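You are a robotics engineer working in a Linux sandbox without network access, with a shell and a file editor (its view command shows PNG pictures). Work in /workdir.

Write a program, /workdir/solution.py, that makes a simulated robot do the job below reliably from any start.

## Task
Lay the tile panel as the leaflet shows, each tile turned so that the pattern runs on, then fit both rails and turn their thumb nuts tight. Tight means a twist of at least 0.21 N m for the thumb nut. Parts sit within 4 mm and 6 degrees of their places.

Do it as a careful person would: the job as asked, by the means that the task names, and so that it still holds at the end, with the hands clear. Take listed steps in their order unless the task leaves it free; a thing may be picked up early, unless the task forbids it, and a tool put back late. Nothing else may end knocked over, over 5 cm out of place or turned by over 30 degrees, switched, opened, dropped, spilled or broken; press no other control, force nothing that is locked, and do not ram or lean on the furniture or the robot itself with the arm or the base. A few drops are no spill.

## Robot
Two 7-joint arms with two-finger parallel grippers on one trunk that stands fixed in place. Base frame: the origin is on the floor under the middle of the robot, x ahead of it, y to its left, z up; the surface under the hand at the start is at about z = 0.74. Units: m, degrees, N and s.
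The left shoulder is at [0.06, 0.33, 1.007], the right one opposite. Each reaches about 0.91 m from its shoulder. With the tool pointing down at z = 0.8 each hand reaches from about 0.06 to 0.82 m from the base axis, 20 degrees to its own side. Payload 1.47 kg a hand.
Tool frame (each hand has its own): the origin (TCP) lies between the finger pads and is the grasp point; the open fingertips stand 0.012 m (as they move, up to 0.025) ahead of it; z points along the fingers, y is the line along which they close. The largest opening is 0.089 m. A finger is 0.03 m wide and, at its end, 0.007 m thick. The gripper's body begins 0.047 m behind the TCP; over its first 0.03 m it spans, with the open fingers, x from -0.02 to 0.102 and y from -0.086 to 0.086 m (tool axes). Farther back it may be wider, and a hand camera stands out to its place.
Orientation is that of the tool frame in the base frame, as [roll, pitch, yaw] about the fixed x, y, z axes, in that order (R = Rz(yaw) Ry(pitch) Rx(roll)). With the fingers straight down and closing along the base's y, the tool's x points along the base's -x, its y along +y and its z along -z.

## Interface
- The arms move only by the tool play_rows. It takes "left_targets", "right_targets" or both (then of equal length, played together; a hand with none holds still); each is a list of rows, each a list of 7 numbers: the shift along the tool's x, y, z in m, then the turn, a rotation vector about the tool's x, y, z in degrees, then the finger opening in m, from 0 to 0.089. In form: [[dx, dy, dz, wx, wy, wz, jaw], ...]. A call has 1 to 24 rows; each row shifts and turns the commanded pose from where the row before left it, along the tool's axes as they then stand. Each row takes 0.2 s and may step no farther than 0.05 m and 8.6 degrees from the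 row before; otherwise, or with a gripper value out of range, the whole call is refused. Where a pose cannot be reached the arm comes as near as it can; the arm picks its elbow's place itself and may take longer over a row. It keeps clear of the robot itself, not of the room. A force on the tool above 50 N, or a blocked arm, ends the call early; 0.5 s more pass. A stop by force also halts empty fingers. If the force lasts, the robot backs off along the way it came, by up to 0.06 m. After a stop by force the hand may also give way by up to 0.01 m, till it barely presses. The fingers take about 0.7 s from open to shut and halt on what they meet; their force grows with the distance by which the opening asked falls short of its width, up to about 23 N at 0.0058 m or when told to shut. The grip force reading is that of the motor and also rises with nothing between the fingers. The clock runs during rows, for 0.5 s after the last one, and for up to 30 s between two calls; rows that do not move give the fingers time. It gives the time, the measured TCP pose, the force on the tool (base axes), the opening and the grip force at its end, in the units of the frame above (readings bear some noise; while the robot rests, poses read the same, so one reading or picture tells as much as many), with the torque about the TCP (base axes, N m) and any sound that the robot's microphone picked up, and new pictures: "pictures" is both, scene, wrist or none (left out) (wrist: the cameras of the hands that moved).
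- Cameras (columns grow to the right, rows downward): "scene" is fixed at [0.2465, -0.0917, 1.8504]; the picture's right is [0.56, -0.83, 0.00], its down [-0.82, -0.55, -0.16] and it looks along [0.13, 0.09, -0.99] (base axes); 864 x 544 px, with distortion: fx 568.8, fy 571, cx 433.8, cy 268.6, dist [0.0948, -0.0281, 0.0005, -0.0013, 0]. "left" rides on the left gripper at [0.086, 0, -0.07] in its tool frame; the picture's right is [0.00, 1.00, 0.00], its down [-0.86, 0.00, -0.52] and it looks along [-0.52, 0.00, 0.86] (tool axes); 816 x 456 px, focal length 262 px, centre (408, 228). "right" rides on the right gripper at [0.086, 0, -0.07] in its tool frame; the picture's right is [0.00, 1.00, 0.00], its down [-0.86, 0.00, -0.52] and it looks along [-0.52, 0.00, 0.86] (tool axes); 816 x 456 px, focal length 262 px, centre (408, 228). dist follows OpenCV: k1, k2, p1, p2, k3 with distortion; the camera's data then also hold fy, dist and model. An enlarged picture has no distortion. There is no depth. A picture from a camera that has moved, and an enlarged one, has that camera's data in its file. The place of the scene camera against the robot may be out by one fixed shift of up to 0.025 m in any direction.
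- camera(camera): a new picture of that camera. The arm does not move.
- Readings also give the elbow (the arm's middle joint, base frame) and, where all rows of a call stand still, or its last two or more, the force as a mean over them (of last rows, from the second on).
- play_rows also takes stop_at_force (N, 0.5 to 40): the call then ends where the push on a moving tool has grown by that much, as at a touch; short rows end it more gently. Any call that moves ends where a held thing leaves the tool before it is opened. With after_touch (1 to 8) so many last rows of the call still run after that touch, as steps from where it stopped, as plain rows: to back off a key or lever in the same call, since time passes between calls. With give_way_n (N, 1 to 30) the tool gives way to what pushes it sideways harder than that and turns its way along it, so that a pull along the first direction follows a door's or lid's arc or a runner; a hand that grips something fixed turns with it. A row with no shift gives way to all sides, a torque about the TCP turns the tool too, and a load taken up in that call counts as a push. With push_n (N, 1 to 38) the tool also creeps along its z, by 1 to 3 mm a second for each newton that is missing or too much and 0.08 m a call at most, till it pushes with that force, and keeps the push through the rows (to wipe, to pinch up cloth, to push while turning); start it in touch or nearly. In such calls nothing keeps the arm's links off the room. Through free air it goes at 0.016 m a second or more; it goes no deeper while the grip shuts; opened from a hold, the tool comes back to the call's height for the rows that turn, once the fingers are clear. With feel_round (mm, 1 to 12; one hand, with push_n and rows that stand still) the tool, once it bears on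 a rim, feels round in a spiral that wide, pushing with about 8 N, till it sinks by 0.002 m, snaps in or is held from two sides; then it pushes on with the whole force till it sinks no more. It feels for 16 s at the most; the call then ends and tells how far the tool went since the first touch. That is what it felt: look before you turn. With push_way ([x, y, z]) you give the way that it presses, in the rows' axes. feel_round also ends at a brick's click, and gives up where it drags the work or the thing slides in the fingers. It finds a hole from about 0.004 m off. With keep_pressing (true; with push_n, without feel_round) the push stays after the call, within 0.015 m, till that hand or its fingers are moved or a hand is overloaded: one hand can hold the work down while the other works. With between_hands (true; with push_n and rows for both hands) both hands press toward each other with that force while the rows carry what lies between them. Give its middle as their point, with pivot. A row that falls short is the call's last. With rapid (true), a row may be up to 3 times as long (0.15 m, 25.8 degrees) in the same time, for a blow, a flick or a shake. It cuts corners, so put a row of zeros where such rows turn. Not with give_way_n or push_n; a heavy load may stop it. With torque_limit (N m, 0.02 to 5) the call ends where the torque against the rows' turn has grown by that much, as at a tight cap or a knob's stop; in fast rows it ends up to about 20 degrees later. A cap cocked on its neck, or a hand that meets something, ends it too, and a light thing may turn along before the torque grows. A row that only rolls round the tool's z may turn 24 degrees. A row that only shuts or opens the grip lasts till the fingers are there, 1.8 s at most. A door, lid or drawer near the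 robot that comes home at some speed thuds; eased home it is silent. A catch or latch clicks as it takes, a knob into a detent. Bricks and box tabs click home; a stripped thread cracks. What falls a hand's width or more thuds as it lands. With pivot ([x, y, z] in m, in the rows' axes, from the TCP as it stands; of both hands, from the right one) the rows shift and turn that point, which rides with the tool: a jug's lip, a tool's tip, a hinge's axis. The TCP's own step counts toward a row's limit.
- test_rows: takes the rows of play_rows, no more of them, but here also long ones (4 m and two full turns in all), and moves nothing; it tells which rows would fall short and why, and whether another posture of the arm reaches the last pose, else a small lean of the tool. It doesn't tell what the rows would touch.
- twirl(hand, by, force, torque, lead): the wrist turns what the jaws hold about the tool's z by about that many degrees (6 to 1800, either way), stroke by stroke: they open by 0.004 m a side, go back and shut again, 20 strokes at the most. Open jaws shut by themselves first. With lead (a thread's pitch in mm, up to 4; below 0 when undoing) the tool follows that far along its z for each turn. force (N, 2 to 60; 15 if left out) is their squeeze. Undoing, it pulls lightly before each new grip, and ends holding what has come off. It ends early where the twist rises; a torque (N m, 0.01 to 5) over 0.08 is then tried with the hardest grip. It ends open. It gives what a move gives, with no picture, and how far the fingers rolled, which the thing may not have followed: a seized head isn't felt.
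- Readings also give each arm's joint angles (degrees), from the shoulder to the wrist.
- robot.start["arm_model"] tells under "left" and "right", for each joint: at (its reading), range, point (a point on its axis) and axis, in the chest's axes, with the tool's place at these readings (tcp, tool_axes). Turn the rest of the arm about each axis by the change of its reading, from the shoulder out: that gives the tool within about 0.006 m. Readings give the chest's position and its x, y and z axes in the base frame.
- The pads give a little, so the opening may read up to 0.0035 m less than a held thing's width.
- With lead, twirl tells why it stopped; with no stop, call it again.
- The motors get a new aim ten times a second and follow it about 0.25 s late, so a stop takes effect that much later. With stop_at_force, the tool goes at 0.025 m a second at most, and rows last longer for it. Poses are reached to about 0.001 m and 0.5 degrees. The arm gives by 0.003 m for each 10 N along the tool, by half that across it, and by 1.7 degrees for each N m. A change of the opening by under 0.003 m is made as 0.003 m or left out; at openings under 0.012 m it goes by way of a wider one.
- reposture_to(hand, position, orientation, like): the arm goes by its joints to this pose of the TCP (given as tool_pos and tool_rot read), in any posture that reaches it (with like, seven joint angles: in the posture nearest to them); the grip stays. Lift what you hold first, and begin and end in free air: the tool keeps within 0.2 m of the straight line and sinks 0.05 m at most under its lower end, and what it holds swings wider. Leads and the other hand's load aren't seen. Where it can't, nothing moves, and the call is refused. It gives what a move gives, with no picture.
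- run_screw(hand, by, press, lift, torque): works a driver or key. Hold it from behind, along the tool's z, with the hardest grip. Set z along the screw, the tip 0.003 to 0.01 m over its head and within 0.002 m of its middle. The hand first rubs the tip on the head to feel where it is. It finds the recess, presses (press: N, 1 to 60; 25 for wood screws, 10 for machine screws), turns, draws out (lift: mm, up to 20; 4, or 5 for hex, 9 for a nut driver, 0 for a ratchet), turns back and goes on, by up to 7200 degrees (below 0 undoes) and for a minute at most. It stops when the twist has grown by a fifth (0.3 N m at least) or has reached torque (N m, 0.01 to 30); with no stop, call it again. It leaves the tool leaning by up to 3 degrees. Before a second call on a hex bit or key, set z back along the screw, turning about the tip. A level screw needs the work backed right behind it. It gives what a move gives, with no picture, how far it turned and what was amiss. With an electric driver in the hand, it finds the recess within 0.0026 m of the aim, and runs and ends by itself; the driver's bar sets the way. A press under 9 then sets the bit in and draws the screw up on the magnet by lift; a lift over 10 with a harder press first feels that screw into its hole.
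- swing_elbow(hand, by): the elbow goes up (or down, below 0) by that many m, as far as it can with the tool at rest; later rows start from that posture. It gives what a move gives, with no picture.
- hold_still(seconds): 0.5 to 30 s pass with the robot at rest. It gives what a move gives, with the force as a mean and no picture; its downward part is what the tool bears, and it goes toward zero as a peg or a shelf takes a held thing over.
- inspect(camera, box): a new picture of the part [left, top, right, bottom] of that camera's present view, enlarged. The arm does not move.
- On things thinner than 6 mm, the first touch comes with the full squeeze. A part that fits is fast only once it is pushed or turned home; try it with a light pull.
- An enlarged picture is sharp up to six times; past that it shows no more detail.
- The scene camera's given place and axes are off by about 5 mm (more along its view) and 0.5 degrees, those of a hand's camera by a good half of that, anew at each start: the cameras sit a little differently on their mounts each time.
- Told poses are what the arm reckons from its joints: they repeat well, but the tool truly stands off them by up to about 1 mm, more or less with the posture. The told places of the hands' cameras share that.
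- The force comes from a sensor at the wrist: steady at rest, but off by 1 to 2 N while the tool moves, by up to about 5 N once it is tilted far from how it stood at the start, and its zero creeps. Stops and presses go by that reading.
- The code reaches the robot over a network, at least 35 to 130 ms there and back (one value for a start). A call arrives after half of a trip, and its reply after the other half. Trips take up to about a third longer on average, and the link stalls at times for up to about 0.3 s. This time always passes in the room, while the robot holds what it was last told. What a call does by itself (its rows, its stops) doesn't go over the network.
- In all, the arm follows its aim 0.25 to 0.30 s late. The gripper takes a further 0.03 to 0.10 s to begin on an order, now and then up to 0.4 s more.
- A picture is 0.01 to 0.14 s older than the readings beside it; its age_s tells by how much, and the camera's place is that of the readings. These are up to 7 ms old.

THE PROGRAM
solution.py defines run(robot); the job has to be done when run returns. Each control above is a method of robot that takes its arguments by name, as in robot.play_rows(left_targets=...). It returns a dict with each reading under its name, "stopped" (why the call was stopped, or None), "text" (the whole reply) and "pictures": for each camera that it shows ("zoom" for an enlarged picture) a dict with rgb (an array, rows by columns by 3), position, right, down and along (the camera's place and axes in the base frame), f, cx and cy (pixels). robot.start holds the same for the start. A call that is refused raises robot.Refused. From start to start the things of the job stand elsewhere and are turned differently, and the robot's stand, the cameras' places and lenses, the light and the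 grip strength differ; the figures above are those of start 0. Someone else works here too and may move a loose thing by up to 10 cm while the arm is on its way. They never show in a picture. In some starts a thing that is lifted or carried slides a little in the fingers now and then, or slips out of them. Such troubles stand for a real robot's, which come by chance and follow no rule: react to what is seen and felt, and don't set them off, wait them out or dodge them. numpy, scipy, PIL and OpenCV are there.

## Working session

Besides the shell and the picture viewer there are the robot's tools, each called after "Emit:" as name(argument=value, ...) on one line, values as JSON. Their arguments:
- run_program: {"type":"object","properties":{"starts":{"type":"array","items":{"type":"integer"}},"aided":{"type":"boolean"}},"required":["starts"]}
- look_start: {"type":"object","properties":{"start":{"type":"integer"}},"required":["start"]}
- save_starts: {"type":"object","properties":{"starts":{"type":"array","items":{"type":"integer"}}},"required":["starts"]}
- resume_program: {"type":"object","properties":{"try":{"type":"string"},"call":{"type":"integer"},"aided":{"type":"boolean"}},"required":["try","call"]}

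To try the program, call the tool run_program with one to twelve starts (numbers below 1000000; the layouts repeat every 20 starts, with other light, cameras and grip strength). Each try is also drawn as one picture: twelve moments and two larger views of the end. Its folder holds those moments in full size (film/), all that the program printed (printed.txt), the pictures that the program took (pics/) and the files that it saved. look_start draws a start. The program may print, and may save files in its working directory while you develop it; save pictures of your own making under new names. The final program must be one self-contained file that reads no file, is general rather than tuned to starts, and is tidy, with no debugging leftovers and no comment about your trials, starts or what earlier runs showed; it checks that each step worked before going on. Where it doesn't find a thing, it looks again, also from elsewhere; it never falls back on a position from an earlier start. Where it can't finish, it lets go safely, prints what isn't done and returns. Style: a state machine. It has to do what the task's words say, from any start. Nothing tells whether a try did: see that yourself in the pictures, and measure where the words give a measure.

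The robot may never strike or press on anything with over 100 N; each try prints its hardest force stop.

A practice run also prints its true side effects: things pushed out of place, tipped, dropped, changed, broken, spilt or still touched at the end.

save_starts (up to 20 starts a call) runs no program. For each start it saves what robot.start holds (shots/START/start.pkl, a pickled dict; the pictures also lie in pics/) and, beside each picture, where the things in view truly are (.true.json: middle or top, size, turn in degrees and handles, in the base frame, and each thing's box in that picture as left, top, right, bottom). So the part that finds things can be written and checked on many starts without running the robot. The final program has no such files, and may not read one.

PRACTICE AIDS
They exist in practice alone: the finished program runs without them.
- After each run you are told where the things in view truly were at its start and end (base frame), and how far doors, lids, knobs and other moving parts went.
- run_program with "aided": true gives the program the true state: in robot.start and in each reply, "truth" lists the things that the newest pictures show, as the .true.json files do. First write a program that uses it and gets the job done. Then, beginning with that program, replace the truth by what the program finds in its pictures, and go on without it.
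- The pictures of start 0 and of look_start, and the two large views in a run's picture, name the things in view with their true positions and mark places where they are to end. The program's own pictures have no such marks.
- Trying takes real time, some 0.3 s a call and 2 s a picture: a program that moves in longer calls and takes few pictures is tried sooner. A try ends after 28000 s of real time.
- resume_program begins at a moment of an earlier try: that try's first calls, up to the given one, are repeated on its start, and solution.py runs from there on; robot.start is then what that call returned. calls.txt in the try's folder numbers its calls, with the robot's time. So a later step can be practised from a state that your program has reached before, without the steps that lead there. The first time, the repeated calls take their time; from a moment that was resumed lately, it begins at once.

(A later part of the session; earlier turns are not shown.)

View /workdir/runs/003_start0/pics/004_scene.png

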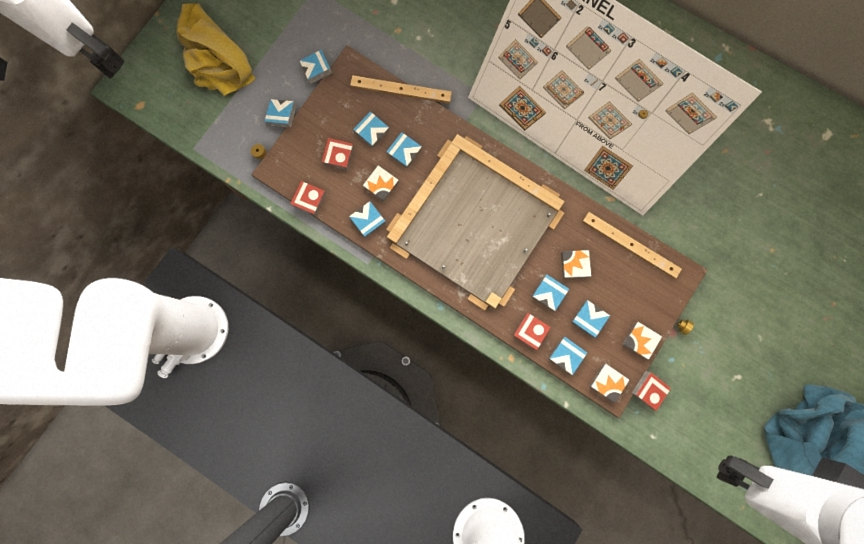

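View /workdir/runs/003_start0/pics/005_zoom.png

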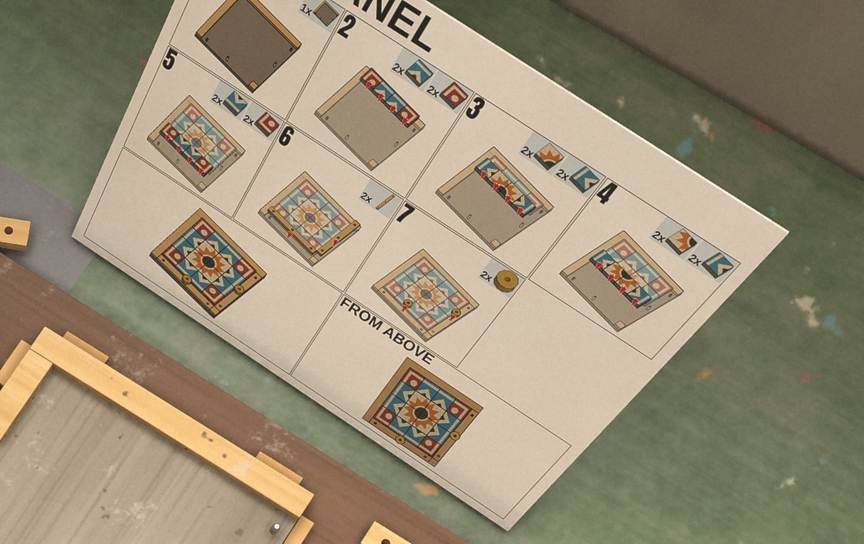

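View /workdir/runs/003_start0/pics/006_zoom.png

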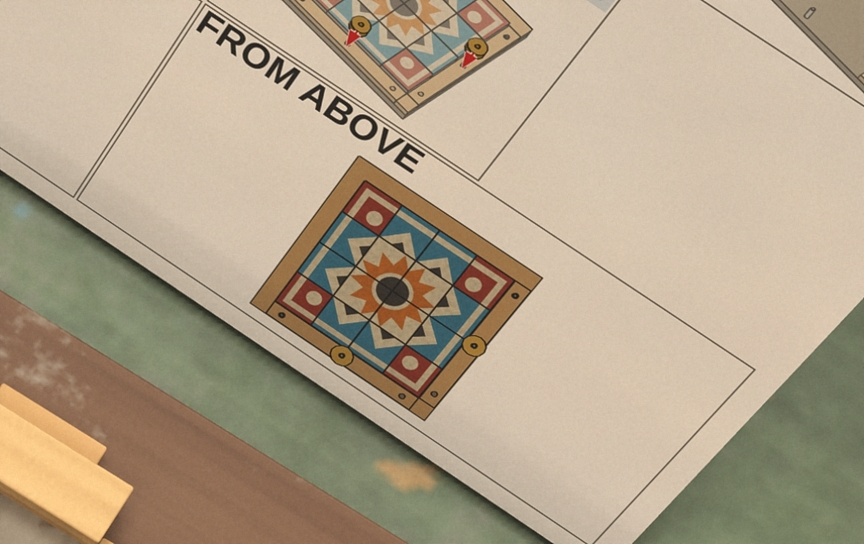

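View /workdir/runs/003_start0/pics/007_zoom.png

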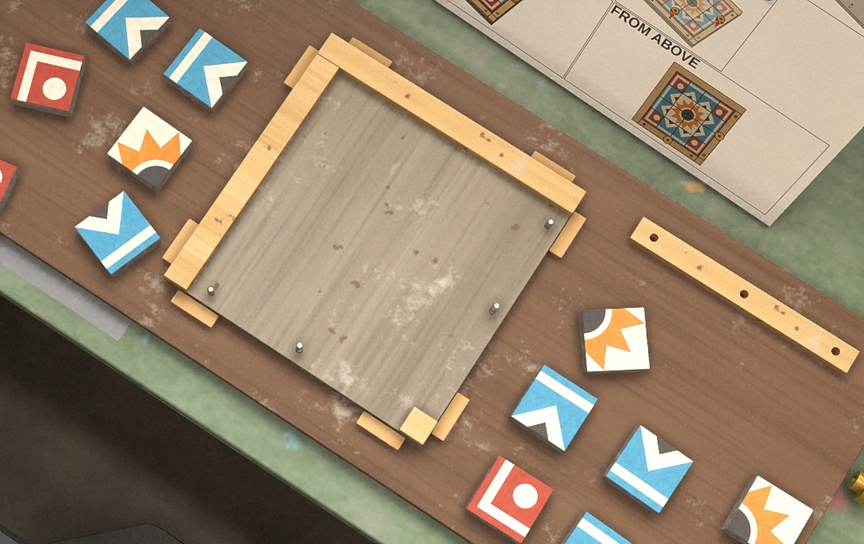

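View /workdir/runs/003_start0/pics/010_zoom.png

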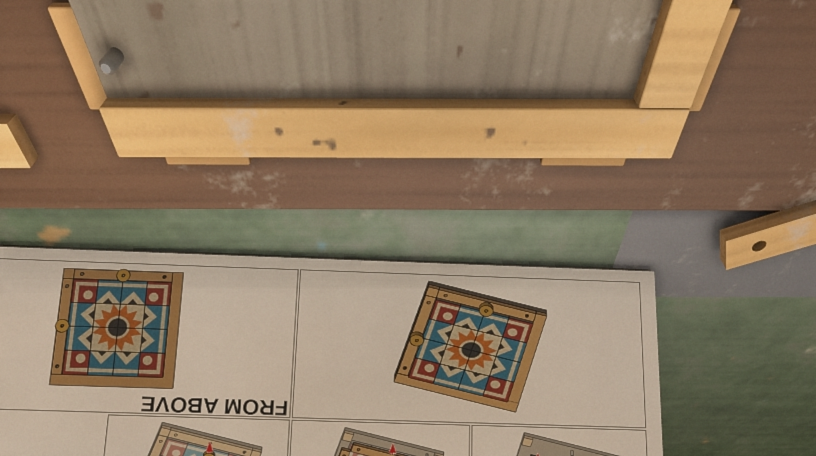

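View /workdir/runs/003_start0/pics/013_right.png

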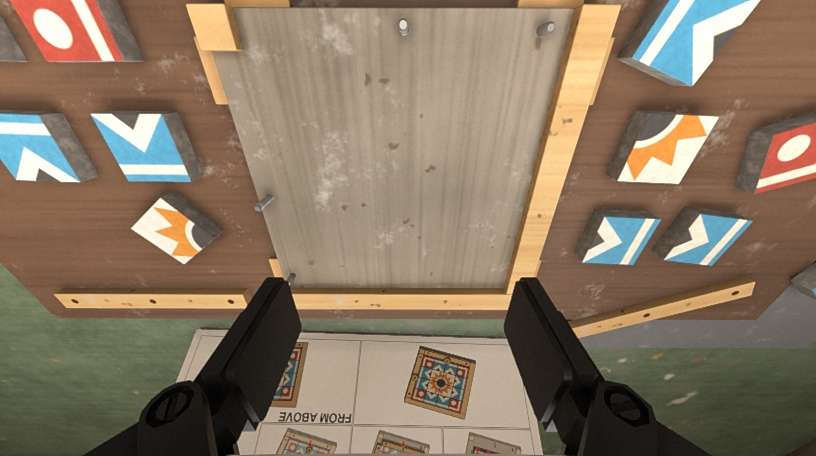

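View /workdir/runs/003_start0/pics/018_right.png

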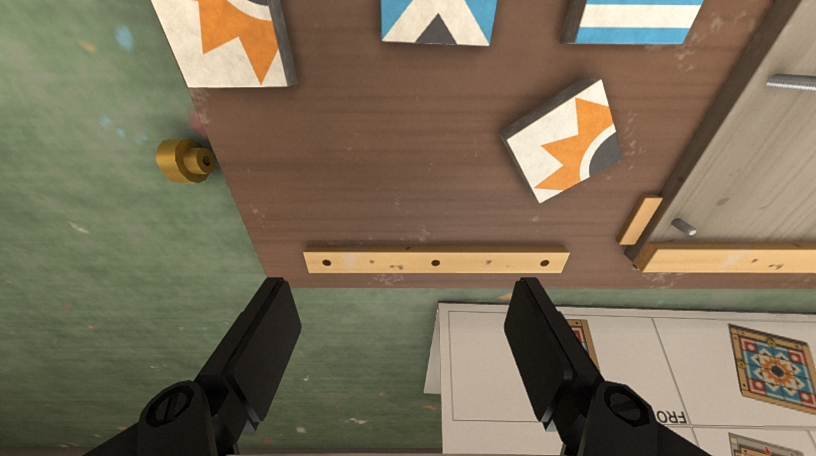

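View /workdir/runs/003_start0/pics/016_zoom.png

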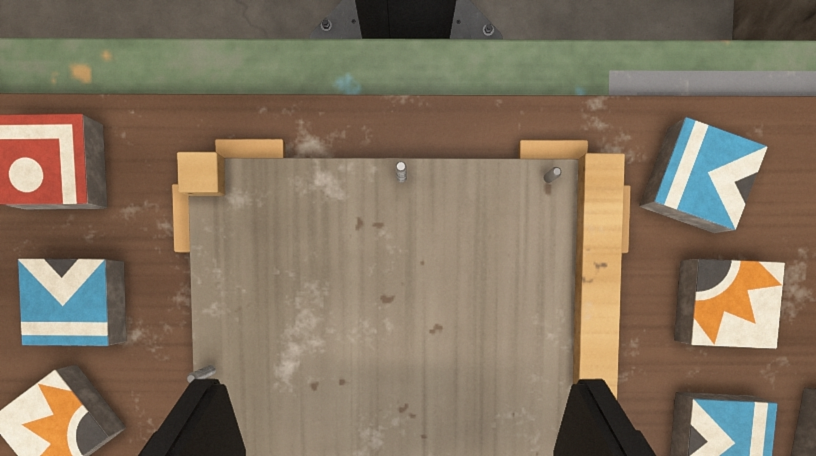

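View /workdir/runs/003_start0/film.png

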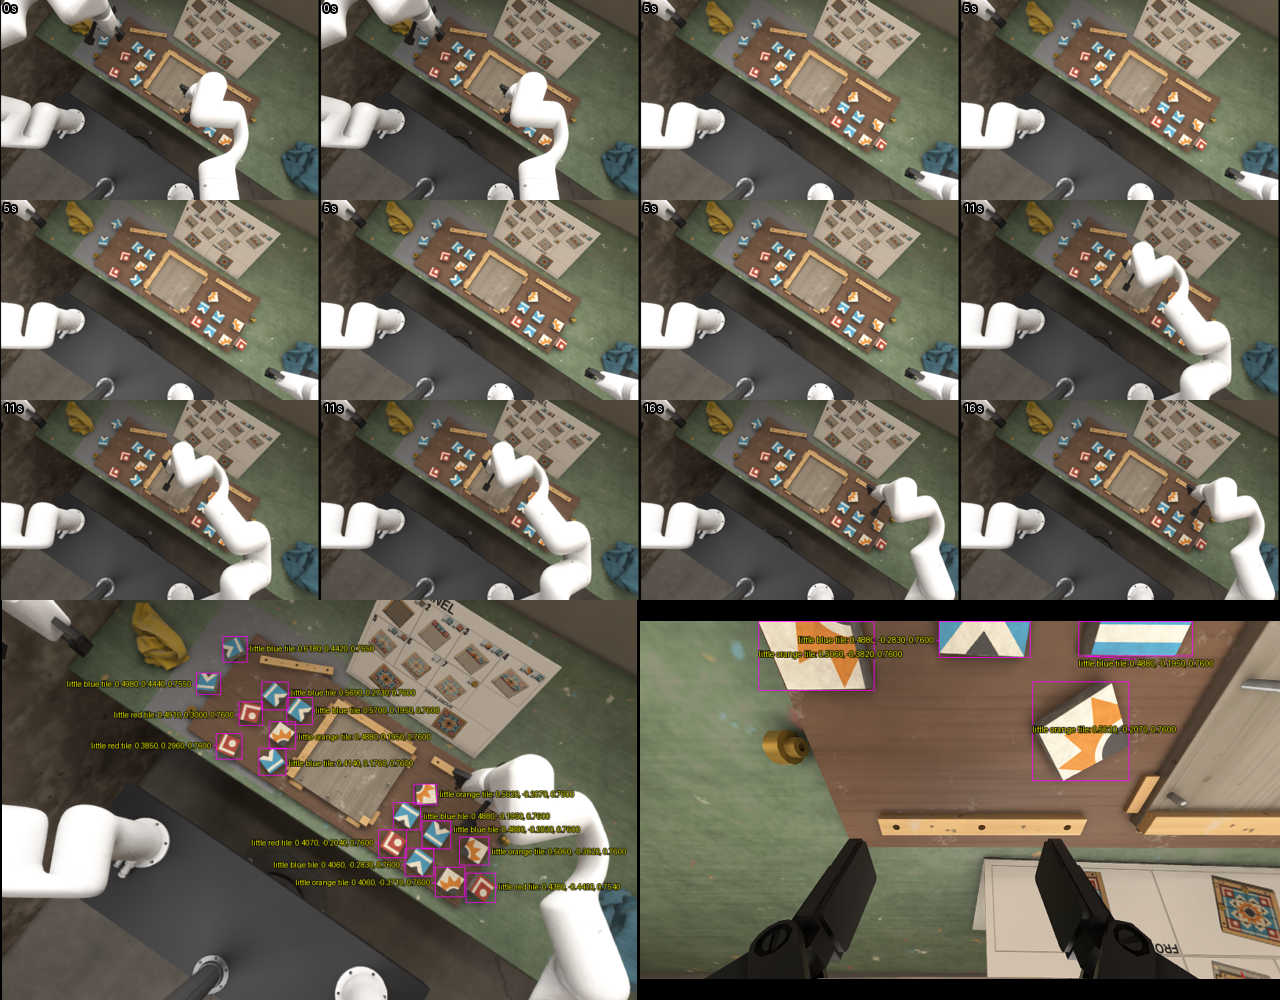

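```bash
cd /workdir; python3 -c "
import json
for i in range(8):
    t=json.load(open(f'shots/{i}/pics/000_scene.true.json'))['things']
    print(i,len(t),[(x['name'].split()[1][0],x['centre'],x['tilt']) for x in t if x['tilt']>0 or abs(x['centre'][2]-0.76)>0.0005], set(x['name'] for x in t))
"
```

```text
0 16 [('b', [0.618, 0.442, 0.755], 13), ('b', [0.498, 0.444, 0.755], 13), ('r', [0.438, -0.442, 0.754], 15)] {'little orange tile', 'little red tile', 'little blue tile'}
1 16 [('b', [0.379, 0.551, 0.748], 0), ('o', [0.407, -0.334, 0.756], 17), ('o', [0.742, 0.36, 0.748], 0), ('b', [0.566, -0.341, 0.755], 14), ('r', [0.351, 0.338, 0.756], 20)] {'little orange tile', 'little red tile', 'little blue tile'}
2 16 [('r', [0.361, 0.384, 0.756], 15), ('b', [0.488, 0.397, 0.748], 0)] {'little orange tile', 'little red tile', 'little blue tile'}
3 16 [('o', [0.299, -0.334, 0.756], 17), ('o', [0.395, -0.328, 0.758], 19), ('b', [0.513, 0.558, 0.748], 0), ('b', [0.341, 0.554, 0.754], 15), ('r', [0.621, -0.21, 0.754], 15)] {'little orange tile', 'little red tile', 'little blue tile'}
4 16 [('r', [0.343, 0.492, 0.755], 13), ('o', [0.309, -0.335, 0.759], 24), ('o', [0.683, 0.307, 0.748], 0), ('b', [0.513, 0.485, 0.756], 17)] {'little orange tile', 'little red tile', 'little blue tile'}
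5 16 [('r', [0.516, 0.502, 0.748], 0), ('o', [0.718, -0.215, 0.755], 12), ('r', [0.399, 0.503, 0.748], 0), ('r', [0.509, -0.39, 0.755], 13)] {'little orange tile', 'little red tile', 'little blue tile'}
6 16 [('b', [0.409, 0.459, 0.748], 0), ('b', [0.516, 0.451, 0.748], 0), ('r', [0.439, -0.427, 0.758], 20)] {'little orange tile', 'little red tile', 'little blue tile'}
7 16 [('b', [0.252, 0.135, 0.757], 18), ('r', [0.256, -0.231, 0.758], 24)] {'little orange tile', 'little red tile', 'little blue tile'}
```

```bash
cd /workdir; cat > helpers.py <<'EOF'
import numpy as np, cv2, pickle
from scipy.spatial.transform import Rotation as Rot
np.set_printoptions(precision=4, suppress=True, linewidth=160)

def rotv(v):
    return cv2.Rodrigues(np.asarray(v, float).reshape(3, 1))[0]
def logr(R):
    return Rot.from_matrix(R).as_rotvec()
def rz(d): return rotv([0, 0, np.radians(d)])
def ry(d): return rotv([0, np.radians(d), 0])
def rx(d): return rotv([np.radians(d), 0, 0])
DOWN = np.diag([-1.0, 1.0, -1.0])
def down(yaw, pitch=0.0):
    return rz(yaw) @ ry(pitch) @ DOWN
CAM = np.array([0.086, 0, -0.07])

class Arm:
    def __init__(s, robot, side):
        s.robot, s.side = robot, side
        m = robot.start['arm_model'][side]
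        s.q0 = np.radians(m['at']); s.lim = np.radians(m['range'])
        s.pt = np.array(m['point']) + robot.start['chest position']; s.ax = np.array(m['axis'])
        s.tcp0 = np.array(m['tcp']) + robot.start['chest position']; s.R0 = np.array(m['tool_axes']).T
        s.jaw = 0.089
        s.read(robot.start)
    def read(s, r):
        s.r = r
        s.p = np.array(r[s.side+'_tool_pos']); s.R = Rot.from_euler('xyz', r[s.side+'_tool_rot'], degrees=True).as_matrix()
        s.q = np.array(r[s.side+'_joint angles']); s.F = np.array(r[s.side+'_wrist_force']); s.w = r[s.side+'_grip_width']
        return r
    def fk(s, q):
        R, t = np.eye(3), np.zeros(3); A = []; P = []
        for i in range(7):
            A.append(R @ s.ax[i]); P.append(R @ s.pt[i] + t)
            Ri = rotv(s.ax[i] * (q[i] - s.q0[i]))
            t = R @ (s.pt[i] - Ri @ s.pt[i]) + t; R = R @ Ri
        p = R @ s.tcp0 + t
        A = np.array(A); P = np.array(P)
        return p, R @ s.R0, np.vstack([np.cross(A, p - P).T, A.T])
    def ik(s, p, R):
        d = np.array(p) - s.pt[0]
        az = np.arctan2(d[1], d[0]) * s.ax[0][2]
        q = np.array([az, 0.2, 0, 1.5, 0, 1.3, 0.0])
        for it in range(80):
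            pp, RR, J = s.fk(q)
            if it == 0:
                x = RR.T @ R[:, 0]; q[6] = np.arctan2(x[1], x[0]) * np.sign(J[3:, 6] @ RR[:, 2]); continue
            e = np.r_[p - pp, 0.3 * logr(R @ RR.T), -0.02 * q[2]]
            JJ = np.vstack([J[:3], 0.3 * J[3:], 0.02 * np.eye(7)[2]])
            dq = np.linalg.solve(JJ.T @ JJ + 1e-4 * np.eye(7), JJ.T @ e)
            q += dq * min(1, 0.4 / max(1e-9, np.abs(dq).max()))
            q[6] = (q[6] + np.pi) % (2 * np.pi) - np.pi
            q[:6] = np.clip(q[:6], s.lim[:6, 0] + .05, s.lim[:6, 1] - .05)
            if np.abs(dq).max() < 1e-3: break
        return np.degrees(q), np.linalg.norm(e[:6])
    def rep(s, tag, p, R):
        print(s.side, tag, 't', s.r['time'], np.array(p), 'err mm', np.round((s.p - p) * 1e3, 1), 'deg', np.round(np.degrees(logr(s.R @ R.T)), 1), s.q, s.F, s.w, s.r['stopped'])
    def go(s, p, R):
        p = np.array(p, float)
        q, e = s.ik(p, R)
        try:
            s.read(s.robot.reposture_to(hand=s.side, position=p.tolist(), orientation=Rot.from_matrix(R).as_euler('xyz', degrees=True).tolist(), like=q.tolist()))
        except s.robot.Refused as ex:
            print('refused', ex, q, e); return False
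        s.rep('go %s %.4f' % (np.round(q), e), p, R)
        return True
    def rows(s, p, R, jaw, step=0.045, ang=8):
        rv = logr(s.R.T @ R)
        n = int(max(1, np.ceil(np.linalg.norm(p - s.p) / step), np.ceil(np.degrees(np.linalg.norm(rv)) / ang)))
        return [[*map(float, (s.R @ rotv(rv * i / n)).T @ (p - s.p) / n), *map(float, np.degrees(rv) / n), jaw] for i in range(n)]
    def move(s, p=None, R=None, jaw=None, step=0.045, still=0, **kw):
        p = s.p if p is None else np.array(p, float)
        R = s.R if R is None else R
        s.jaw = jaw = s.jaw if jaw is None else jaw
        rows = s.rows(p, R, jaw, step) + [[0, 0, 0, 0, 0, 0, jaw]] * still
        for i in range(0, len(rows), 24):
            r = s.read(s.robot.play_rows(**{s.side + '_targets': rows[i:i + 24]}, **kw))
            if r['stopped']: break
        s.rep('move', p, R)
        return r
    def cam_at(s, c, yaw, pitch):
        R = down(yaw, pitch)
        return np.array(c) - R @ CAM, R
EOF
cat helpers.py > solution.py; cat >> solution.py <<'EOF'

def run(robot):
    L, R = Arm(robot,'left'), Arm(robot,'right')
    L.go([0.25,0.62,1.05], down(160))
    R.go([0.25,-0.62,1.05], down(-160))
    robot.camera(camera='scene')
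    for A, sg in ((L,1),(R,-1)):
        for c in ([0.52,sg*0.42,1.14],[0.52,sg*0.05,1.14]):
            A.go(*A.cam_at(c,180,18))
            A.read(robot.camera(camera=A.side)); print(A.p, A.R.ravel())
            robot.inspect(camera=A.side, box=[158,0,658,280])
        A.go([0.25,sg*0.62,1.05], down(sg*160))
EOF
```

```text
(no output)
```

Emit:
run_program(starts=[0,1,2,3,4,5,6,7])

```text
start 0: the program crashed; ended at 9 s after 5 calls; force stops 0; side effects: none; picture: runs/004_start0/film.png
truly, at the start (base frame, m): little red tile middle [0.491, 0.3, 0.76], turned -70.0 degrees; little blue tile middle [0.618, 0.442, 0.755], turned -122.0 degrees; little blue tile middle [0.414, 0.176, 0.76], turned 161.0 degrees; little red tile middle [0.407, -0.204, 0.76], turned 1.0 degrees; little blue tile middle [0.406, -0.283, 0.76], turned -92.0 degrees; little orange tile middle [0.406, -0.371, 0.76], turned -91.0 degrees; little orange tile middle [0.488, 0.195, 0.76], turned -92.0 degrees; little blue tile middle [0.488, -0.283, 0.76], turned 88.0 degrees; little blue tile middle [0.57, 0.195, 0.76], turned -3.0 degrees; little orange tile middle [0.506, -0.382, 0.76], turned -179.0 degrees; little orange tile middle [0.562, -0.207, 0.76], turned 126.0 degrees; little blue tile middle [0.498, 0.444, 0.755], turned 114.0 degrees; little red tile middle [0.385, 0.296, 0.76], turned 11.0 degrees; little blue tile middle [0.569, 0.273, 0.76], turned -8.0 degrees; little blue tile middle [0.488, -0.195, 0.76], turned -90.0 degrees; little red tile middle [0.438, -0.442, 0.754], turned -93.0 degrees
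truly, at the end (base frame, m): little red tile middle [0.491, 0.3, 0.76], turned -70.0 degrees; little blue tile middle [0.618, 0.442, 0.755], turned -122.0 degrees; little blue tile middle [0.414, 0.176, 0.76], turned 161.0 degrees; little red tile middle [0.407, -0.204, 0.76], turned 1.0 degrees; little blue tile middle [0.406, -0.283, 0.76], turned -92.0 degrees; little orange tile middle [0.406, -0.371, 0.76], turned -91.0 degrees; little orange tile middle [0.488, 0.195, 0.76], turned -92.0 degrees; little blue tile middle [0.488, -0.283, 0.76], turned 88.0 degrees; little blue tile middle [0.57, 0.195, 0.76], turned -3.0 degrees; little orange tile middle [0.506, -0.382, 0.76], turned -179.0 degrees; little orange tile middle [0.562, -0.207, 0.76], turned 126.0 degrees; little blue tile middle [0.498, 0.444, 0.755], turned 114.0 degrees; little red tile middle [0.385, 0.296, 0.76], turned 11.0 degrees; little blue tile middle [0.569, 0.273, 0.76], turned -8.0 degrees; little blue tile middle [0.488, -0.195, 0.76], turned -90.0 degrees; little red tile middle [0.438, -0.442, 0.754], turned -93.0 degrees
left go [-57. -26.   0. 128.  -0.  78. -77.] 0.0000 t 3.4 [0.25 0.62 1.05] err mm [-0.2  0.2 -0.1] deg [ 0.1 -0.   0.1] [-57.9 -25.9   0.9 128.1   0.4  77.7 -77.1] [ 0.  -0.1  0.1] 0.0887 None
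right go [-57. -26.  -0. 128.  -0.  78. -77.] 0.0000 t 6.3 [ 0.25 -0.62  1.05] err mm [-0.2  0.1  0.1] deg [-0.  -0.2 -0. ] [-58.1 -26.    0.9 128.2   0.6  77.6 -77.3] [ 0.2  0.  -0.2] 0.0887 None
left go [-15. -27.  -0. 135.   6.  55. -17.] 0.0000 t 8.5 [0.4598 0.42   1.0469] err mm [0.4 0.2 0. ] deg [ 0.  -0.1  0.1] [-14.5 -27.   -0.3 135.1   5.3  54.5 -17. ] [-0.2  0.2  0. ] 0.0887 None
Traceback (most recent call last):
  File "solution.py", line 93, in run
    A.read(robot.camera(camera=A.side)); print(A.p, A.R.ravel())
    ~~~~~~^^^^^^^^^^^^^^^^^^^^^^^^^^^^^
  File "solution.py", line 28, in read
    s.p = np.array(r[s.side+'_tool_pos']); s.R = Rot.from_euler('xyz', r[s.side+'_tool_rot'], degrees=True).as_matrix()
                   ~^^^^^^^^^^^^^^^^^^^^
KeyError: 'left_tool_pos'

start 1: the program crashed; ended at 10 s after 5 calls; force stops 0; side effects: none; picture: runs/004_start1/film.png
truly, at the start (base frame, m): little red tile middle [0.395, 0.439, 0.76], turned 130.0 degrees; little blue tile middle [0.379, 0.551, 0.748], turned -101.0 degrees; little blue tile middle [0.444, 0.309, 0.76], turned -98.0 degrees; little red tile middle [0.406, -0.095, 0.76], turned 1.0 degrees; little blue tile middle [0.384, -0.227, 0.76], turned 96.0 degrees; little orange tile middle [0.407, -0.334, 0.756], turned -75.0 degrees; little orange tile middle [0.742, 0.36, 0.748], turned -125.0 degrees; little blue tile middle [0.566, -0.341, 0.755], turned -19.0 degrees; little blue tile middle [0.57, 0.295, 0.76], turned -3.0 degrees; little orange tile middle [0.588, -0.213, 0.76], turned 102.0 degrees; little orange tile middle [0.582, -0.1, 0.76], turned 91.0 degrees; little blue tile middle [0.581, 0.395, 0.76], turned 30.0 degrees; little red tile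 middle [0.351, 0.338, 0.756], turned 176.0 degrees; little blue tile middle [0.481, 0.438, 0.76], turned 156.0 degrees; little blue tile middle [0.496, -0.107, 0.76], turned 52.0 degrees; little red tile middle [0.498, -0.251, 0.76], turned 90.0 degrees
truly, at the end (base frame, m): little red tile middle [0.395, 0.439, 0.76], turned 130.0 degrees; little blue tile middle [0.379, 0.551, 0.748], turned -101.0 degrees; little blue tile middle [0.444, 0.309, 0.76], turned -98.0 degrees; little red tile middle [0.406, -0.095, 0.76], turned 1.0 degrees; little blue tile middle [0.384, -0.227, 0.76], turned 96.0 degrees; little orange tile middle [0.407, -0.334, 0.756], turned -75.0 degrees; little orange tile middle [0.742, 0.36, 0.748], turned -125.0 degrees; little blue tile middle [0.566, -0.341, 0.755], turned -19.0 degrees; little blue tile middle [0.57, 0.295, 0.76], turned -3.0 degrees; little orange tile middle [0.588, -0.213, 0.76], turned 102.0 degrees; little orange tile middle [0.582, -0.1, 0.76], turned 91.0 degrees; little blue tile middle [0.581, 0.395, 0.76], turned 30.0 degrees; little red tile middle [0.351, 0.338, 0.756], turned 176.0 degrees; little blue tile middle [0.481, 0.438, 0.76], turned 156.0 degrees; little blue tile middle [0.496, -0.107, 0.76], turned 52.0 degrees; little red tile middle [0.498, -0.251, 0.76], turned 90.0 degrees
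left go [-57. -26.  -0. 128.   0.  78. -77.] 0.0000 t 5.3 [0.25 0.62 1.05] err mm [ 0.1 -0.2 -0.1] deg [ 0.1 -0.  -0.1] [-57.5 -26.    0.6 128.2   0.2  77.7 -77.1] [ 0.4 -0.7  0.9] 0.0887 None
right go [-57. -26.  -0. 128.   0.  78. -77.] 0.0000 t 8.0 [ 0.25 -0.62  1.05] err mm [-0.6  0.1 -0.1] deg [-0.2 -0.1 -0.2] [-57.8 -26.1   0.8 128.3   0.3  77.6 -76.9] [0.1 0.  0.1] 0.0887 None
left go [-15. -27.  -0. 135.   6.  55. -17.] 0.0000 t 10.2 [0.4598 0.42   1.0469] err mm [-0.2 -0.5  0.3] deg [ 0.2  0.2 -0. ] [-14.3 -26.9  -0.3 135.    5.   54.8 -16.9] [-0.3  0.   0.3] 0.0887 None
Traceback (most recent call last):
  File "solution.py", line 93, in run
    A.read(robot.camera(camera=A.side)); print(A.p, A.R.ravel())
    ~~~~~~^^^^^^^^^^^^^^^^^^^^^^^^^^^^^
  File "solution.py", line 28, in read
    s.p = np.array(r[s.side+'_tool_pos']); s.R = Rot.from_euler('xyz', r[s.side+'_tool_rot'], degrees=True).as_matrix()
                   ~^^^^^^^^^^^^^^^^^^^^
KeyError: 'left_tool_pos'

start 2: the program crashed; ended at 8 s after 5 calls; force stops 0; side effects: none; picture: runs/004_start2/film.png
truly, at the start (base frame, m): little red tile middle [0.361, 0.384, 0.756], turned -31.0 degrees; little blue tile middle [0.488, 0.233, 0.76], turned -178.0 degrees; little blue tile middle [0.37, 0.13, 0.76], turned -144.0 degrees; little red tile middle [0.376, -0.24, 0.76], turned -98.0 degrees; little blue tile middle [0.419, -0.341, 0.76], turned 11.0 degrees; little orange tile middle [0.406, -0.421, 0.76], turned -91.0 degrees; little orange tile middle [0.488, 0.145, 0.76], turned -92.0 degrees; little blue tile middle [0.488, -0.333, 0.76], turned 88.0 degrees; little blue tile middle [0.566, 0.126, 0.76], turned -146.0 degrees; little orange tile middle [0.57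, -0.333, 0.76], turned 88.0 degrees; little orange tile middle [0.57, -0.245, 0.76], turned 178.0 degrees; little blue tile middle [0.574, 0.305, 0.76], turned 10.0 degrees; little red tile middle [0.367, 0.284, 0.76], turned 142.0 degrees; little blue tile middle [0.488, 0.397, 0.748], turned -176.0 degrees; little blue tile middle [0.488, -0.245, 0.76], turned -90.0 degrees; little red tile middle [0.558, -0.44, 0.76], turned -51.0 degrees
truly, at the end (base frame, m): little red tile middle [0.361, 0.384, 0.756], turned -31.0 degrees; little blue tile middle [0.488, 0.233, 0.76], turned -178.0 degrees; little blue tile middle [0.37, 0.13, 0.76], turned -144.0 degrees; little red tile middle [0.376, -0.24, 0.76], turned -98.0 degrees; little blue tile middle [0.419, -0.341, 0.76], turned 11.0 degrees; little orange tile middle [0.406, -0.421, 0.76], turned -91.0 degrees; little orange tile middle [0.488, 0.145, 0.76], turned -92.0 degrees; little blue tile middle [0.488, -0.333, 0.76], turned 88.0 degrees; little blue tile middle [0.566, 0.126, 0.76], turned -146.0 degrees; little orange tile middle [0.57, -0.333, 0.76], turned 88.0 degrees; little orange tile middle [0.57, -0.245, 0.76], turned 178.0 degrees; little blue tile middle [0.574, 0.305, 0.76], turned 10.0 degrees; little red tile middle [0.367, 0.284, 0.76], turned 142.0 degrees; little blue tile middle [0.488, 0.397, 0.748], turned -176.0 degrees; little blue tile middle [0.488, -0.245, 0.76], turned -90.0 degrees; little red tile middle [0.558, -0.44, 0.76], turned -51.0 degrees
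left go [-57. -26.  -0. 128.  -0.  78. -77.] 0.0000 t 2.7 [0.25 0.62 1.05] err mm [-0.3  0.5 -0.3] deg [-0.1 -0.2  0.4] [-57.6 -25.8   0.5 128.1   0.4  77.7 -76.9] [-0.1 -0.1 -0.2] 0.0888 None
right go [-57. -26.  -0. 128.   0.  78. -77.] 0.0000 t 5.7 [ 0.25 -0.62  1.05] err mm [-0.3 -0.5 -0.1] deg [0.1 0.1 0.1] [-57.  -25.7   0.1 127.9   0.   77.9 -76.9] [ 0.  -0.3 -0.1] 0.0888 None
left go [-15. -27.  -0. 135.   6.  55. -17.] 0.0000 t 8.0 [0.4598 0.42   1.0469] err mm [ 0.8 -0.6 -0.5] deg [ 0.2  0.1 -0. ] [-14.2 -26.9  -0.3 135.1   5.1  54.5 -16.9] [0.1 0.5 0. ] 0.0888 None
Traceback (most recent call last):
  File "solution.py", line 93, in run
    A.read(robot.camera(camera=A.side)); print(A.p, A.R.ravel())
    ~~~~~~^^^^^^^^^^^^^^^^^^^^^^^^^^^^^
  File "solution.py", line 28, in read
    s.p = np.array(r[s.side+'_tool_pos']); s.R = Rot.from_euler('xyz', r[s.side+'_tool_rot'], degrees=True).as_matrix()
                   ~^^^^^^^^^^^^^^^^^^^^
KeyError: 'left_tool_pos'

start 3: the program crashed; ended at 9 s after 5 calls; force stops 0; side effects: none; picture: runs/004_start3/film.png
truly, at the start (base frame, m): little red tile middle [0.401, 0.391, 0.76], turned -109.0 degrees; little blue tile middle [0.401, 0.475, 0.76], turned -163.0 degrees; little blue tile middle [0.323, 0.278, 0.76], turned -168.0 degrees; little red tile middle [0.308, -0.107, 0.76], turned 13.0 degrees; little blue tile middle [0.272, -0.222, 0.76], turned 177.0 degrees; little orange tile middle [0.299, -0.334, 0.756], turned 15.0 degrees; little orange tile middle [0.448, 0.296, 0.76], turned -132.0 degrees; little blue tile middle [0.388, -0.183, 0.76], turned 88.0 degrees; little blue tile middle [0.539, 0.292, 0.76], turned 171.0 degrees; little orange tile middle [0.395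, -0.328, 0.758], turned -159.0 degrees; little orange tile middle [0.47, -0.095, 0.76], turned 178.0 degrees; little blue tile middle [0.513, 0.558, 0.748], turned 150.0 degrees; little red tile middle [0.306, 0.383, 0.76], turned 179.0 degrees; little blue tile middle [0.341, 0.554, 0.754], turned -33.0 degrees; little blue tile middle [0.388, -0.095, 0.76], turned -90.0 degrees; little red tile middle [0.621, -0.21, 0.754], turned 76.0 degrees
truly, at the end (base frame, m): little red tile middle [0.401, 0.391, 0.76], turned -109.0 degrees; little blue tile middle [0.401, 0.475, 0.76], turned -163.0 degrees; little blue tile middle [0.323, 0.278, 0.76], turned -168.0 degrees; little red tile middle [0.308, -0.107, 0.76], turned 13.0 degrees; little blue tile middle [0.272, -0.222, 0.76], turned 177.0 degrees; little orange tile middle [0.299, -0.334, 0.756], turned 15.0 degrees; little orange tile middle [0.448, 0.296, 0.76], turned -132.0 degrees; little blue tile middle [0.388, -0.183, 0.76], turned 88.0 degrees; little blue tile middle [0.539, 0.292, 0.76], turned 171.0 degrees; little orange tile middle [0.47, -0.095, 0.76], turned 178.0 degrees; little blue tile middle [0.513, 0.558, 0.748], turned 150.0 degrees; little red tile middle [0.306, 0.383, 0.76], turned 179.0 degrees; little blue tile middle [0.341, 0.554, 0.754], turned -33.0 degrees; little blue tile middle [0.388, -0.095, 0.76], turned -90.0 degrees; little red tile middle [0.621, -0.21, 0.754], turned 76.0 degrees; frame rail middle [0.539, -0.152, 0.757], turned 86.0 degrees
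left go [-57. -26.  -0. 128.   0.  78. -77.] 0.0000 t 3.2 [0.25 0.62 1.05] err mm [-0.4 -0.1  0. ] deg [ 0.1 -0.1  0. ] [-57.7 -26.    0.7 128.2   0.4  77.7 -77.2] [-0.1 -0.1 -0.1] 0.0888 None
right go [-57. -26.  -0. 128.   0.  78. -77.] 0.0000 t 6.5 [ 0.25 -0.62  1.05] err mm [ 0.1 -0.4 -0.3] deg [ 0.2  0.1 -0. ] [-58.  -25.6   0.9 127.8   0.5  78.  -77.2] [ 0.   0.2 -0.1] 0.0888 None
left go [-15. -27.  -0. 135.   6.  55. -17.] 0.0000 t 8.5 [0.4598 0.42   1.0469] err mm [ 0.7 -0.1 -0.1] deg [-0.   0.   0.1] [-14.  -26.9  -0.7 135.    5.1  54.6 -16.8] [ 0.   0.1 -0.2] 0.0888 None
Traceback (most recent call last):
  File "solution.py", line 93, in run
    A.read(robot.camera(camera=A.side)); print(A.p, A.R.ravel())
    ~~~~~~^^^^^^^^^^^^^^^^^^^^^^^^^^^^^
  File "solution.py", line 28, in read
    s.p = np.array(r[s.side+'_tool_pos']); s.R = Rot.from_euler('xyz', r[s.side+'_tool_rot'], degrees=True).as_matrix()
                   ~^^^^^^^^^^^^^^^^^^^^
KeyError: 'left_tool_pos'

start 4: the program crashed; ended at 8 s after 5 calls; force stops 0; side effects: none; picture: runs/004_start4/film.png
truly, at the start (base frame, m): little red tile middle [0.343, 0.492, 0.755], turned -59.0 degrees; little blue tile middle [0.45, 0.359, 0.76], turned 5.0 degrees; little blue tile middle [0.37, 0.215, 0.76], turned -5.0 degrees; little red tile middle [0.341, -0.13, 0.76], turned 35.0 degrees; little blue tile middle [0.321, -0.228, 0.76], turned -65.0 degrees; little orange tile middle [0.309, -0.335, 0.759], turned 78.0 degrees; little orange tile middle [0.683, 0.307, 0.748], turned 79.0 degrees; little blue tile middle [0.467, -0.241, 0.76], turned 156.0 degrees; little blue tile middle [0.444, 0.257, 0.76], turned -83.0 degrees; little orange tile middle [0.551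, -0.264, 0.76], turned -100.0 degrees; little orange tile middle [0.508, -0.138, 0.76], turned 9.0 degrees; little blue tile middle [0.513, 0.485, 0.756], turned -101.0 degrees; little red tile middle [0.329, 0.328, 0.76], turned -156.0 degrees; little blue tile middle [0.545, 0.359, 0.76], turned 68.0 degrees; little blue tile middle [0.438, -0.145, 0.76], turned -90.0 degrees; little red tile middle [0.438, -0.321, 0.76], turned -93.0 degrees
truly, at the end (base frame, m): little red tile middle [0.343, 0.492, 0.755], turned -59.0 degrees; little blue tile middle [0.45, 0.359, 0.76], turned 5.0 degrees; little blue tile middle [0.37, 0.215, 0.76], turned -5.0 degrees; little red tile middle [0.341, -0.13, 0.76], turned 35.0 degrees; little blue tile middle [0.321, -0.228, 0.76], turned -65.0 degrees; little orange tile middle [0.309, -0.335, 0.759], turned 78.0 degrees; little orange tile middle [0.683, 0.307, 0.748], turned 79.0 degrees; little blue tile middle [0.467, -0.241, 0.76], turned 156.0 degrees; little blue tile middle [0.444, 0.257, 0.76], turned -83.0 degrees; little orange tile middle [0.551, -0.264, 0.76], turned -100.0 degrees; little orange tile middle [0.508, -0.138, 0.76], turned 9.0 degrees; little blue tile middle [0.513, 0.485, 0.756], turned -101.0 degrees; little red tile middle [0.329, 0.328, 0.76], turned -156.0 degrees; little blue tile middle [0.545, 0.359, 0.76], turned 68.0 degrees; little blue tile middle [0.438, -0.145, 0.76], turned -90.0 degrees; little red tile middle [0.438, -0.321, 0.76], turned -93.0 degrees
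left go [-57. -26.   0. 128.  -0.  78. -77.] 0.0000 t 2.8 [0.25 0.62 1.05] err mm [ 0.1 -0.1  0. ] deg [-0.4 -0.1  0.3] [-57.7 -25.7   0.6 127.9   0.5  78.  -77. ] [-0.3 -0.1  0.2] 0.0888 None
right go [-57. -26.   0. 128.   0.  78. -77.] 0.0000 t 6.1 [ 0.25 -0.62  1.05] err mm [0.9 0.7 0.1] deg [0.1 0.  0.1] [-57.6 -25.8   0.8 128.    0.4  77.9 -77. ] [-0.3 -0.1  0.1] 0.0888 None
left go [-15. -27.  -0. 135.   6.  55. -17.] 0.0000 t 8.3 [0.4598 0.42   1.0469] err mm [ 0.1 -0.8 -0.3] deg [ 0.1 -0.1 -0.2] [-13.9 -27.1  -0.7 135.3   5.1  54.3 -17.1] [-0.4  0.1  0.1] 0.0888 None
Traceback (most recent call last):
  File "solution.py", line 93, in run
    A.read(robot.camera(camera=A.side)); print(A.p, A.R.ravel())
    ~~~~~~^^^^^^^^^^^^^^^^^^^^^^^^^^^^^
  File "solution.py", line 28, in read
    s.p = np.array(r[s.side+'_tool_pos']); s.R = Rot.from_euler('xyz', r[s.side+'_tool_rot'], degrees=True).as_matrix()
                   ~^^^^^^^^^^^^^^^^^^^^
KeyError: 'left_tool_pos'

start 5: the program crashed; ended at 8 s after 5 calls; force stops 0; side effects: none; picture: runs/004_start5/film.png
truly, at the start (base frame, m): little red tile middle [0.516, 0.502, 0.748], turned -73.0 degrees; little blue tile middle [0.379, 0.383, 0.76], turned -148.0 degrees; little blue tile middle [0.406, 0.245, 0.76], turned -3.0 degrees; little red tile middle [0.417, -0.166, 0.76], turned -80.0 degrees; little blue tile middle [0.391, -0.24, 0.76], turned 17.0 degrees; little orange tile middle [0.399, -0.35, 0.76], turned -20.0 degrees; little orange tile middle [0.488, 0.245, 0.76], turned -92.0 degrees; little blue tile middle [0.488, -0.233, 0.76], turned 88.0 degrees; little blue tile middle [0.563, 0.235, 0.76], turned 23.0 degrees; little orange tile middle [0.718, -0.215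, 0.755], turned -50.0 degrees; little orange tile middle [0.572, -0.194, 0.76], turned 143.0 degrees; little blue tile middle [0.509, 0.421, 0.76], turned 176.0 degrees; little red tile middle [0.399, 0.503, 0.748], turned -70.0 degrees; little blue tile middle [0.475, 0.322, 0.76], turned 104.0 degrees; little blue tile middle [0.488, -0.145, 0.76], turned -90.0 degrees; little red tile middle [0.509, -0.39, 0.755], turned 30.0 degrees
truly, at the end (base frame, m): little red tile middle [0.516, 0.502, 0.748], turned -73.0 degrees; little blue tile middle [0.379, 0.383, 0.76], turned -148.0 degrees; little blue tile middle [0.406, 0.245, 0.76], turned -3.0 degrees; little red tile middle [0.417, -0.166, 0.76], turned -80.0 degrees; little blue tile middle [0.391, -0.24, 0.76], turned 17.0 degrees; little orange tile middle [0.399, -0.35, 0.76], turned -20.0 degrees; little orange tile middle [0.488, 0.245, 0.76], turned -92.0 degrees; little blue tile middle [0.488, -0.233, 0.76], turned 88.0 degrees; little blue tile middle [0.563, 0.235, 0.76], turned 23.0 degrees; little orange tile middle [0.718, -0.215, 0.755], turned -50.0 degrees; little orange tile middle [0.572, -0.194, 0.76], turned 143.0 degrees; little blue tile middle [0.509, 0.421, 0.76], turned 176.0 degrees; little red tile middle [0.399, 0.503, 0.748], turned -70.0 degrees; little blue tile middle [0.475, 0.322, 0.76], turned 104.0 degrees; little blue tile middle [0.488, -0.145, 0.76], turned -90.0 degrees; little red tile middle [0.509, -0.39, 0.755], turned 30.0 degrees
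left go [-57. -26.  -0. 128.  -0.  78. -77.] 0.0000 t 3.3 [0.25 0.62 1.05] err mm [-0.2  0.1 -0.2] deg [0.  0.1 0. ] [-57.7 -25.8   0.8 128.1   0.3  77.7 -77. ] [-0.1  0.   0.2] 0.0888 None
right go [-57. -26.   0. 128.   0.  78. -77.] 0.0000 t 6.1 [ 0.25 -0.62  1.05] err mm [-0.5 -0.3  0.6] deg [-0.1 -0.1 -0.1] [-57.8 -25.9   0.7 128.1   0.4  77.7 -77.1] [0.2 0.2 0. ] 0.0888 None
left go [-15. -27.  -0. 135.   6.  55. -17.] 0.0000 t 8.2 [0.4598 0.42   1.0469] err mm [ 0.5 -0.4 -0.5] deg [ 0.1 -0.1 -0.1] [-14.1 -27.   -0.5 135.2   5.2  54.4 -17.1] [-0.5  0.5 -0.5] 0.0888 None
Traceback (most recent call last):
  File "solution.py", line 93, in run
    A.read(robot.camera(camera=A.side)); print(A.p, A.R.ravel())
    ~~~~~~^^^^^^^^^^^^^^^^^^^^^^^^^^^^^
  File "solution.py", line 28, in read
    s.p = np.array(r[s.side+'_tool_pos']); s.R = Rot.from_euler('xyz', r[s.side+'_tool_rot'], degrees=True).as_matrix()
                   ~^^^^^^^^^^^^^^^^^^^^
KeyError: 'left_tool_pos'

start 6: the program crashed; ended at 8 s after 5 calls; force stops 0; side effects: none; picture: runs/004_start6/film.png
truly, at the start (base frame, m): little red tile middle [0.335, 0.414, 0.76], turned -43.0 degrees; little blue tile middle [0.409, 0.459, 0.748], turned -2.0 degrees; little blue tile middle [0.34, 0.177, 0.76], turned 87.0 degrees; little red tile middle [0.346, -0.219, 0.76], turned 43.0 degrees; little blue tile middle [0.334, -0.305, 0.76], turned 155.0 degrees; little orange tile middle [0.324, -0.382, 0.76], turned -8.0 degrees; little orange tile middle [0.438, 0.195, 0.76], turned -92.0 degrees; little blue tile middle [0.438, -0.283, 0.76], turned 88.0 degrees; little blue tile middle [0.554, 0.191, 0.76], turned 87.0 degrees; little orange tile middle [0.523, -0.325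, 0.76], turned -37.0 degrees; little orange tile middle [0.539, -0.228, 0.76], turned -158.0 degrees; little blue tile middle [0.53, 0.312, 0.76], turned 1.0 degrees; little red tile middle [0.33, 0.327, 0.76], turned -103.0 degrees; little blue tile middle [0.516, 0.451, 0.748], turned -10.0 degrees; little blue tile middle [0.438, -0.195, 0.76], turned -90.0 degrees; little red tile middle [0.439, -0.427, 0.758], turned 71.0 degrees
truly, at the end (base frame, m): little red tile middle [0.335, 0.414, 0.76], turned -43.0 degrees; little blue tile middle [0.409, 0.459, 0.748], turned -2.0 degrees; little blue tile middle [0.34, 0.177, 0.76], turned 87.0 degrees; little red tile middle [0.346, -0.219, 0.76], turned 43.0 degrees; little blue tile middle [0.334, -0.305, 0.76], turned 155.0 degrees; little orange tile middle [0.324, -0.382, 0.76], turned -8.0 degrees; little orange tile middle [0.438, 0.195, 0.76], turned -92.0 degrees; little blue tile middle [0.438, -0.283, 0.76], turned 88.0 degrees; little blue tile middle [0.554, 0.191, 0.76], turned 87.0 degrees; little orange tile middle [0.523, -0.325, 0.76], turned -37.0 degrees; little orange tile middle [0.539, -0.228, 0.76], turned -158.0 degrees; little blue tile middle [0.53, 0.312, 0.76], turned 1.0 degrees; little red tile middle [0.33, 0.327, 0.76], turned -103.0 degrees; little blue tile middle [0.516, 0.451, 0.748], turned -10.0 degrees; little blue tile middle [0.438, -0.195, 0.76], turned -90.0 degrees; little red tile middle [0.439, -0.427, 0.758], turned 71.0 degrees
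left go [-57. -26.  -0. 128.   0.  78. -77.] 0.0000 t 2.9 [0.25 0.62 1.05] err mm [-0.2 -0.1 -0.1] deg [ 0.  -0.2  0.3] [-57.8 -26.    0.7 128.2   0.5  77.7 -76.9] [ 0.2  0.3 -0.3] 0.0889 None
right go [-57. -26.  -0. 128.   0.  78. -77.] 0.0000 t 6.1 [ 0.25 -0.62  1.05] err mm [-0.5 -0.8 -0.1] deg [ 0.1 -0.1 -0.2] [-57.6 -25.7   0.5 128.    0.4  77.8 -77. ] [0.2 0.1 0.5] 0.0889 None
left go [-15. -27.  -0. 135.   6.  55. -17.] 0.0000 t 8.3 [0.4598 0.42   1.0469] err mm [-0.  -0.3 -0.2] deg [ 0.1 -0.   0. ] [-14.3 -27.   -0.4 135.2   5.2  54.5 -17. ] [-0.2  1.  -0.2] 0.0889 None
Traceback (most recent call last):
  File "solution.py", line 93, in run
    A.read(robot.camera(camera=A.side)); print(A.p, A.R.ravel())
    ~~~~~~^^^^^^^^^^^^^^^^^^^^^^^^^^^^^
  File "solution.py", line 28, in read
    s.p = np.array(r[s.side+'_tool_pos']); s.R = Rot.from_euler('xyz', r[s.side+'_tool_rot'], degrees=True).as_matrix()
                   ~^^^^^^^^^^^^^^^^^^^^
KeyError: 'left_tool_pos'

start 7: the program crashed; ended at 8 s after 5 calls; force stops 0; side effects: none; picture: runs/004_start7/film.png
truly, at the start (base frame, m): little red tile middle [0.46, 0.222, 0.76], turned 157.0 degrees; little blue tile middle [0.388, 0.233, 0.76], turned -178.0 degrees; little blue tile middle [0.252, 0.135, 0.757], turned -75.0 degrees; little red tile middle [0.256, -0.231, 0.758], turned -93.0 degrees; little blue tile middle [0.306, -0.333, 0.76], turned -92.0 degrees; little orange tile middle [0.335, -0.404, 0.76], turned 159.0 degrees; little orange tile middle [0.388, 0.145, 0.76], turned -92.0 degrees; little blue tile middle [0.388, -0.333, 0.76], turned 88.0 degrees; little blue tile middle [0.56, 0.155, 0.76], turned 90.0 degrees; little orange tile middle [0.47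, -0.333, 0.76], turned 88.0 degrees; little orange tile middle [0.47, -0.245, 0.76], turned 178.0 degrees; little blue tile middle [0.553, 0.251, 0.76], turned 128.0 degrees; little red tile middle [0.306, 0.233, 0.76], turned 179.0 degrees; little blue tile middle [0.388, 0.321, 0.76], turned 88.0 degrees; little blue tile middle [0.385, -0.218, 0.76], turned 97.0 degrees; little red tile middle [0.42, -0.453, 0.76], turned -75.0 degrees
truly, at the end (base frame, m): little red tile middle [0.46, 0.222, 0.76], turned 157.0 degrees; little blue tile middle [0.388, 0.233, 0.76], turned -178.0 degrees; little blue tile middle [0.252, 0.135, 0.757], turned -75.0 degrees; little red tile middle [0.256, -0.231, 0.758], turned -93.0 degrees; little blue tile middle [0.306, -0.333, 0.76], turned -92.0 degrees; little orange tile middle [0.335, -0.404, 0.76], turned 159.0 degrees; little orange tile middle [0.388, 0.145, 0.76], turned -92.0 degrees; little blue tile middle [0.388, -0.333, 0.76], turned 88.0 degrees; little blue tile middle [0.56, 0.155, 0.76], turned 90.0 degrees; little orange tile middle [0.47, -0.333, 0.76], turned 88.0 degrees; little orange tile middle [0.47, -0.245, 0.76], turned 178.0 degrees; little blue tile middle [0.553, 0.251, 0.76], turned 128.0 degrees; little red tile middle [0.306, 0.233, 0.76], turned 179.0 degrees; little blue tile middle [0.388, 0.321, 0.76], turned 88.0 degrees; little blue tile middle [0.385, -0.218, 0.76], turned 97.0 degrees; little red tile middle [0.42, -0.453, 0.76], turned -75.0 degrees
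left go [-57. -26.  -0. 128.   0.  78. -77.] 0.0000 t 2.7 [0.25 0.62 1.05] err mm [-0.7 -0.3 -0.2] deg [-0.1 -0.3  0.2] [-57.6 -26.    0.5 128.2   0.5  77.7 -77. ] [-0.2  0.   0. ] 0.0888 None
right go [-57. -26.  -0. 128.  -0.  78. -77.] 0.0000 t 6.2 [ 0.25 -0.62  1.05] err mm [0.  0.3 0. ] deg [-0.1 -0.  -0.2] [-58.8 -25.9   1.7 128.1   0.7  77.7 -77.3] [0.3 0.2 0.1] 0.0888 None
left go [-15. -27.  -0. 135.   6.  55. -17.] 0.0000 t 8.2 [0.4598 0.42   1.0469] err mm [ 0.1 -0.6  0.5] deg [ 0. -0.  0.] [-14.3 -27.   -0.4 135.    5.3  54.7 -17. ] [-0.1  0.2 -0.2] 0.0888 None
Traceback (most recent call last):
  File "solution.py", line 93, in run
    A.read(robot.camera(camera=A.side)); print(A.p, A.R.ravel())
    ~~~~~~^^^^^^^^^^^^^^^^^^^^^^^^^^^^^
  File "solution.py", line 28, in read
    s.p = np.array(r[s.side+'_tool_pos']); s.R = Rot.from_euler('xyz', r[s.side+'_tool_rot'], degrees=True).as_matrix()
                   ~^^^^^^^^^^^^^^^^^^^^
KeyError: 'left_tool_pos'
```

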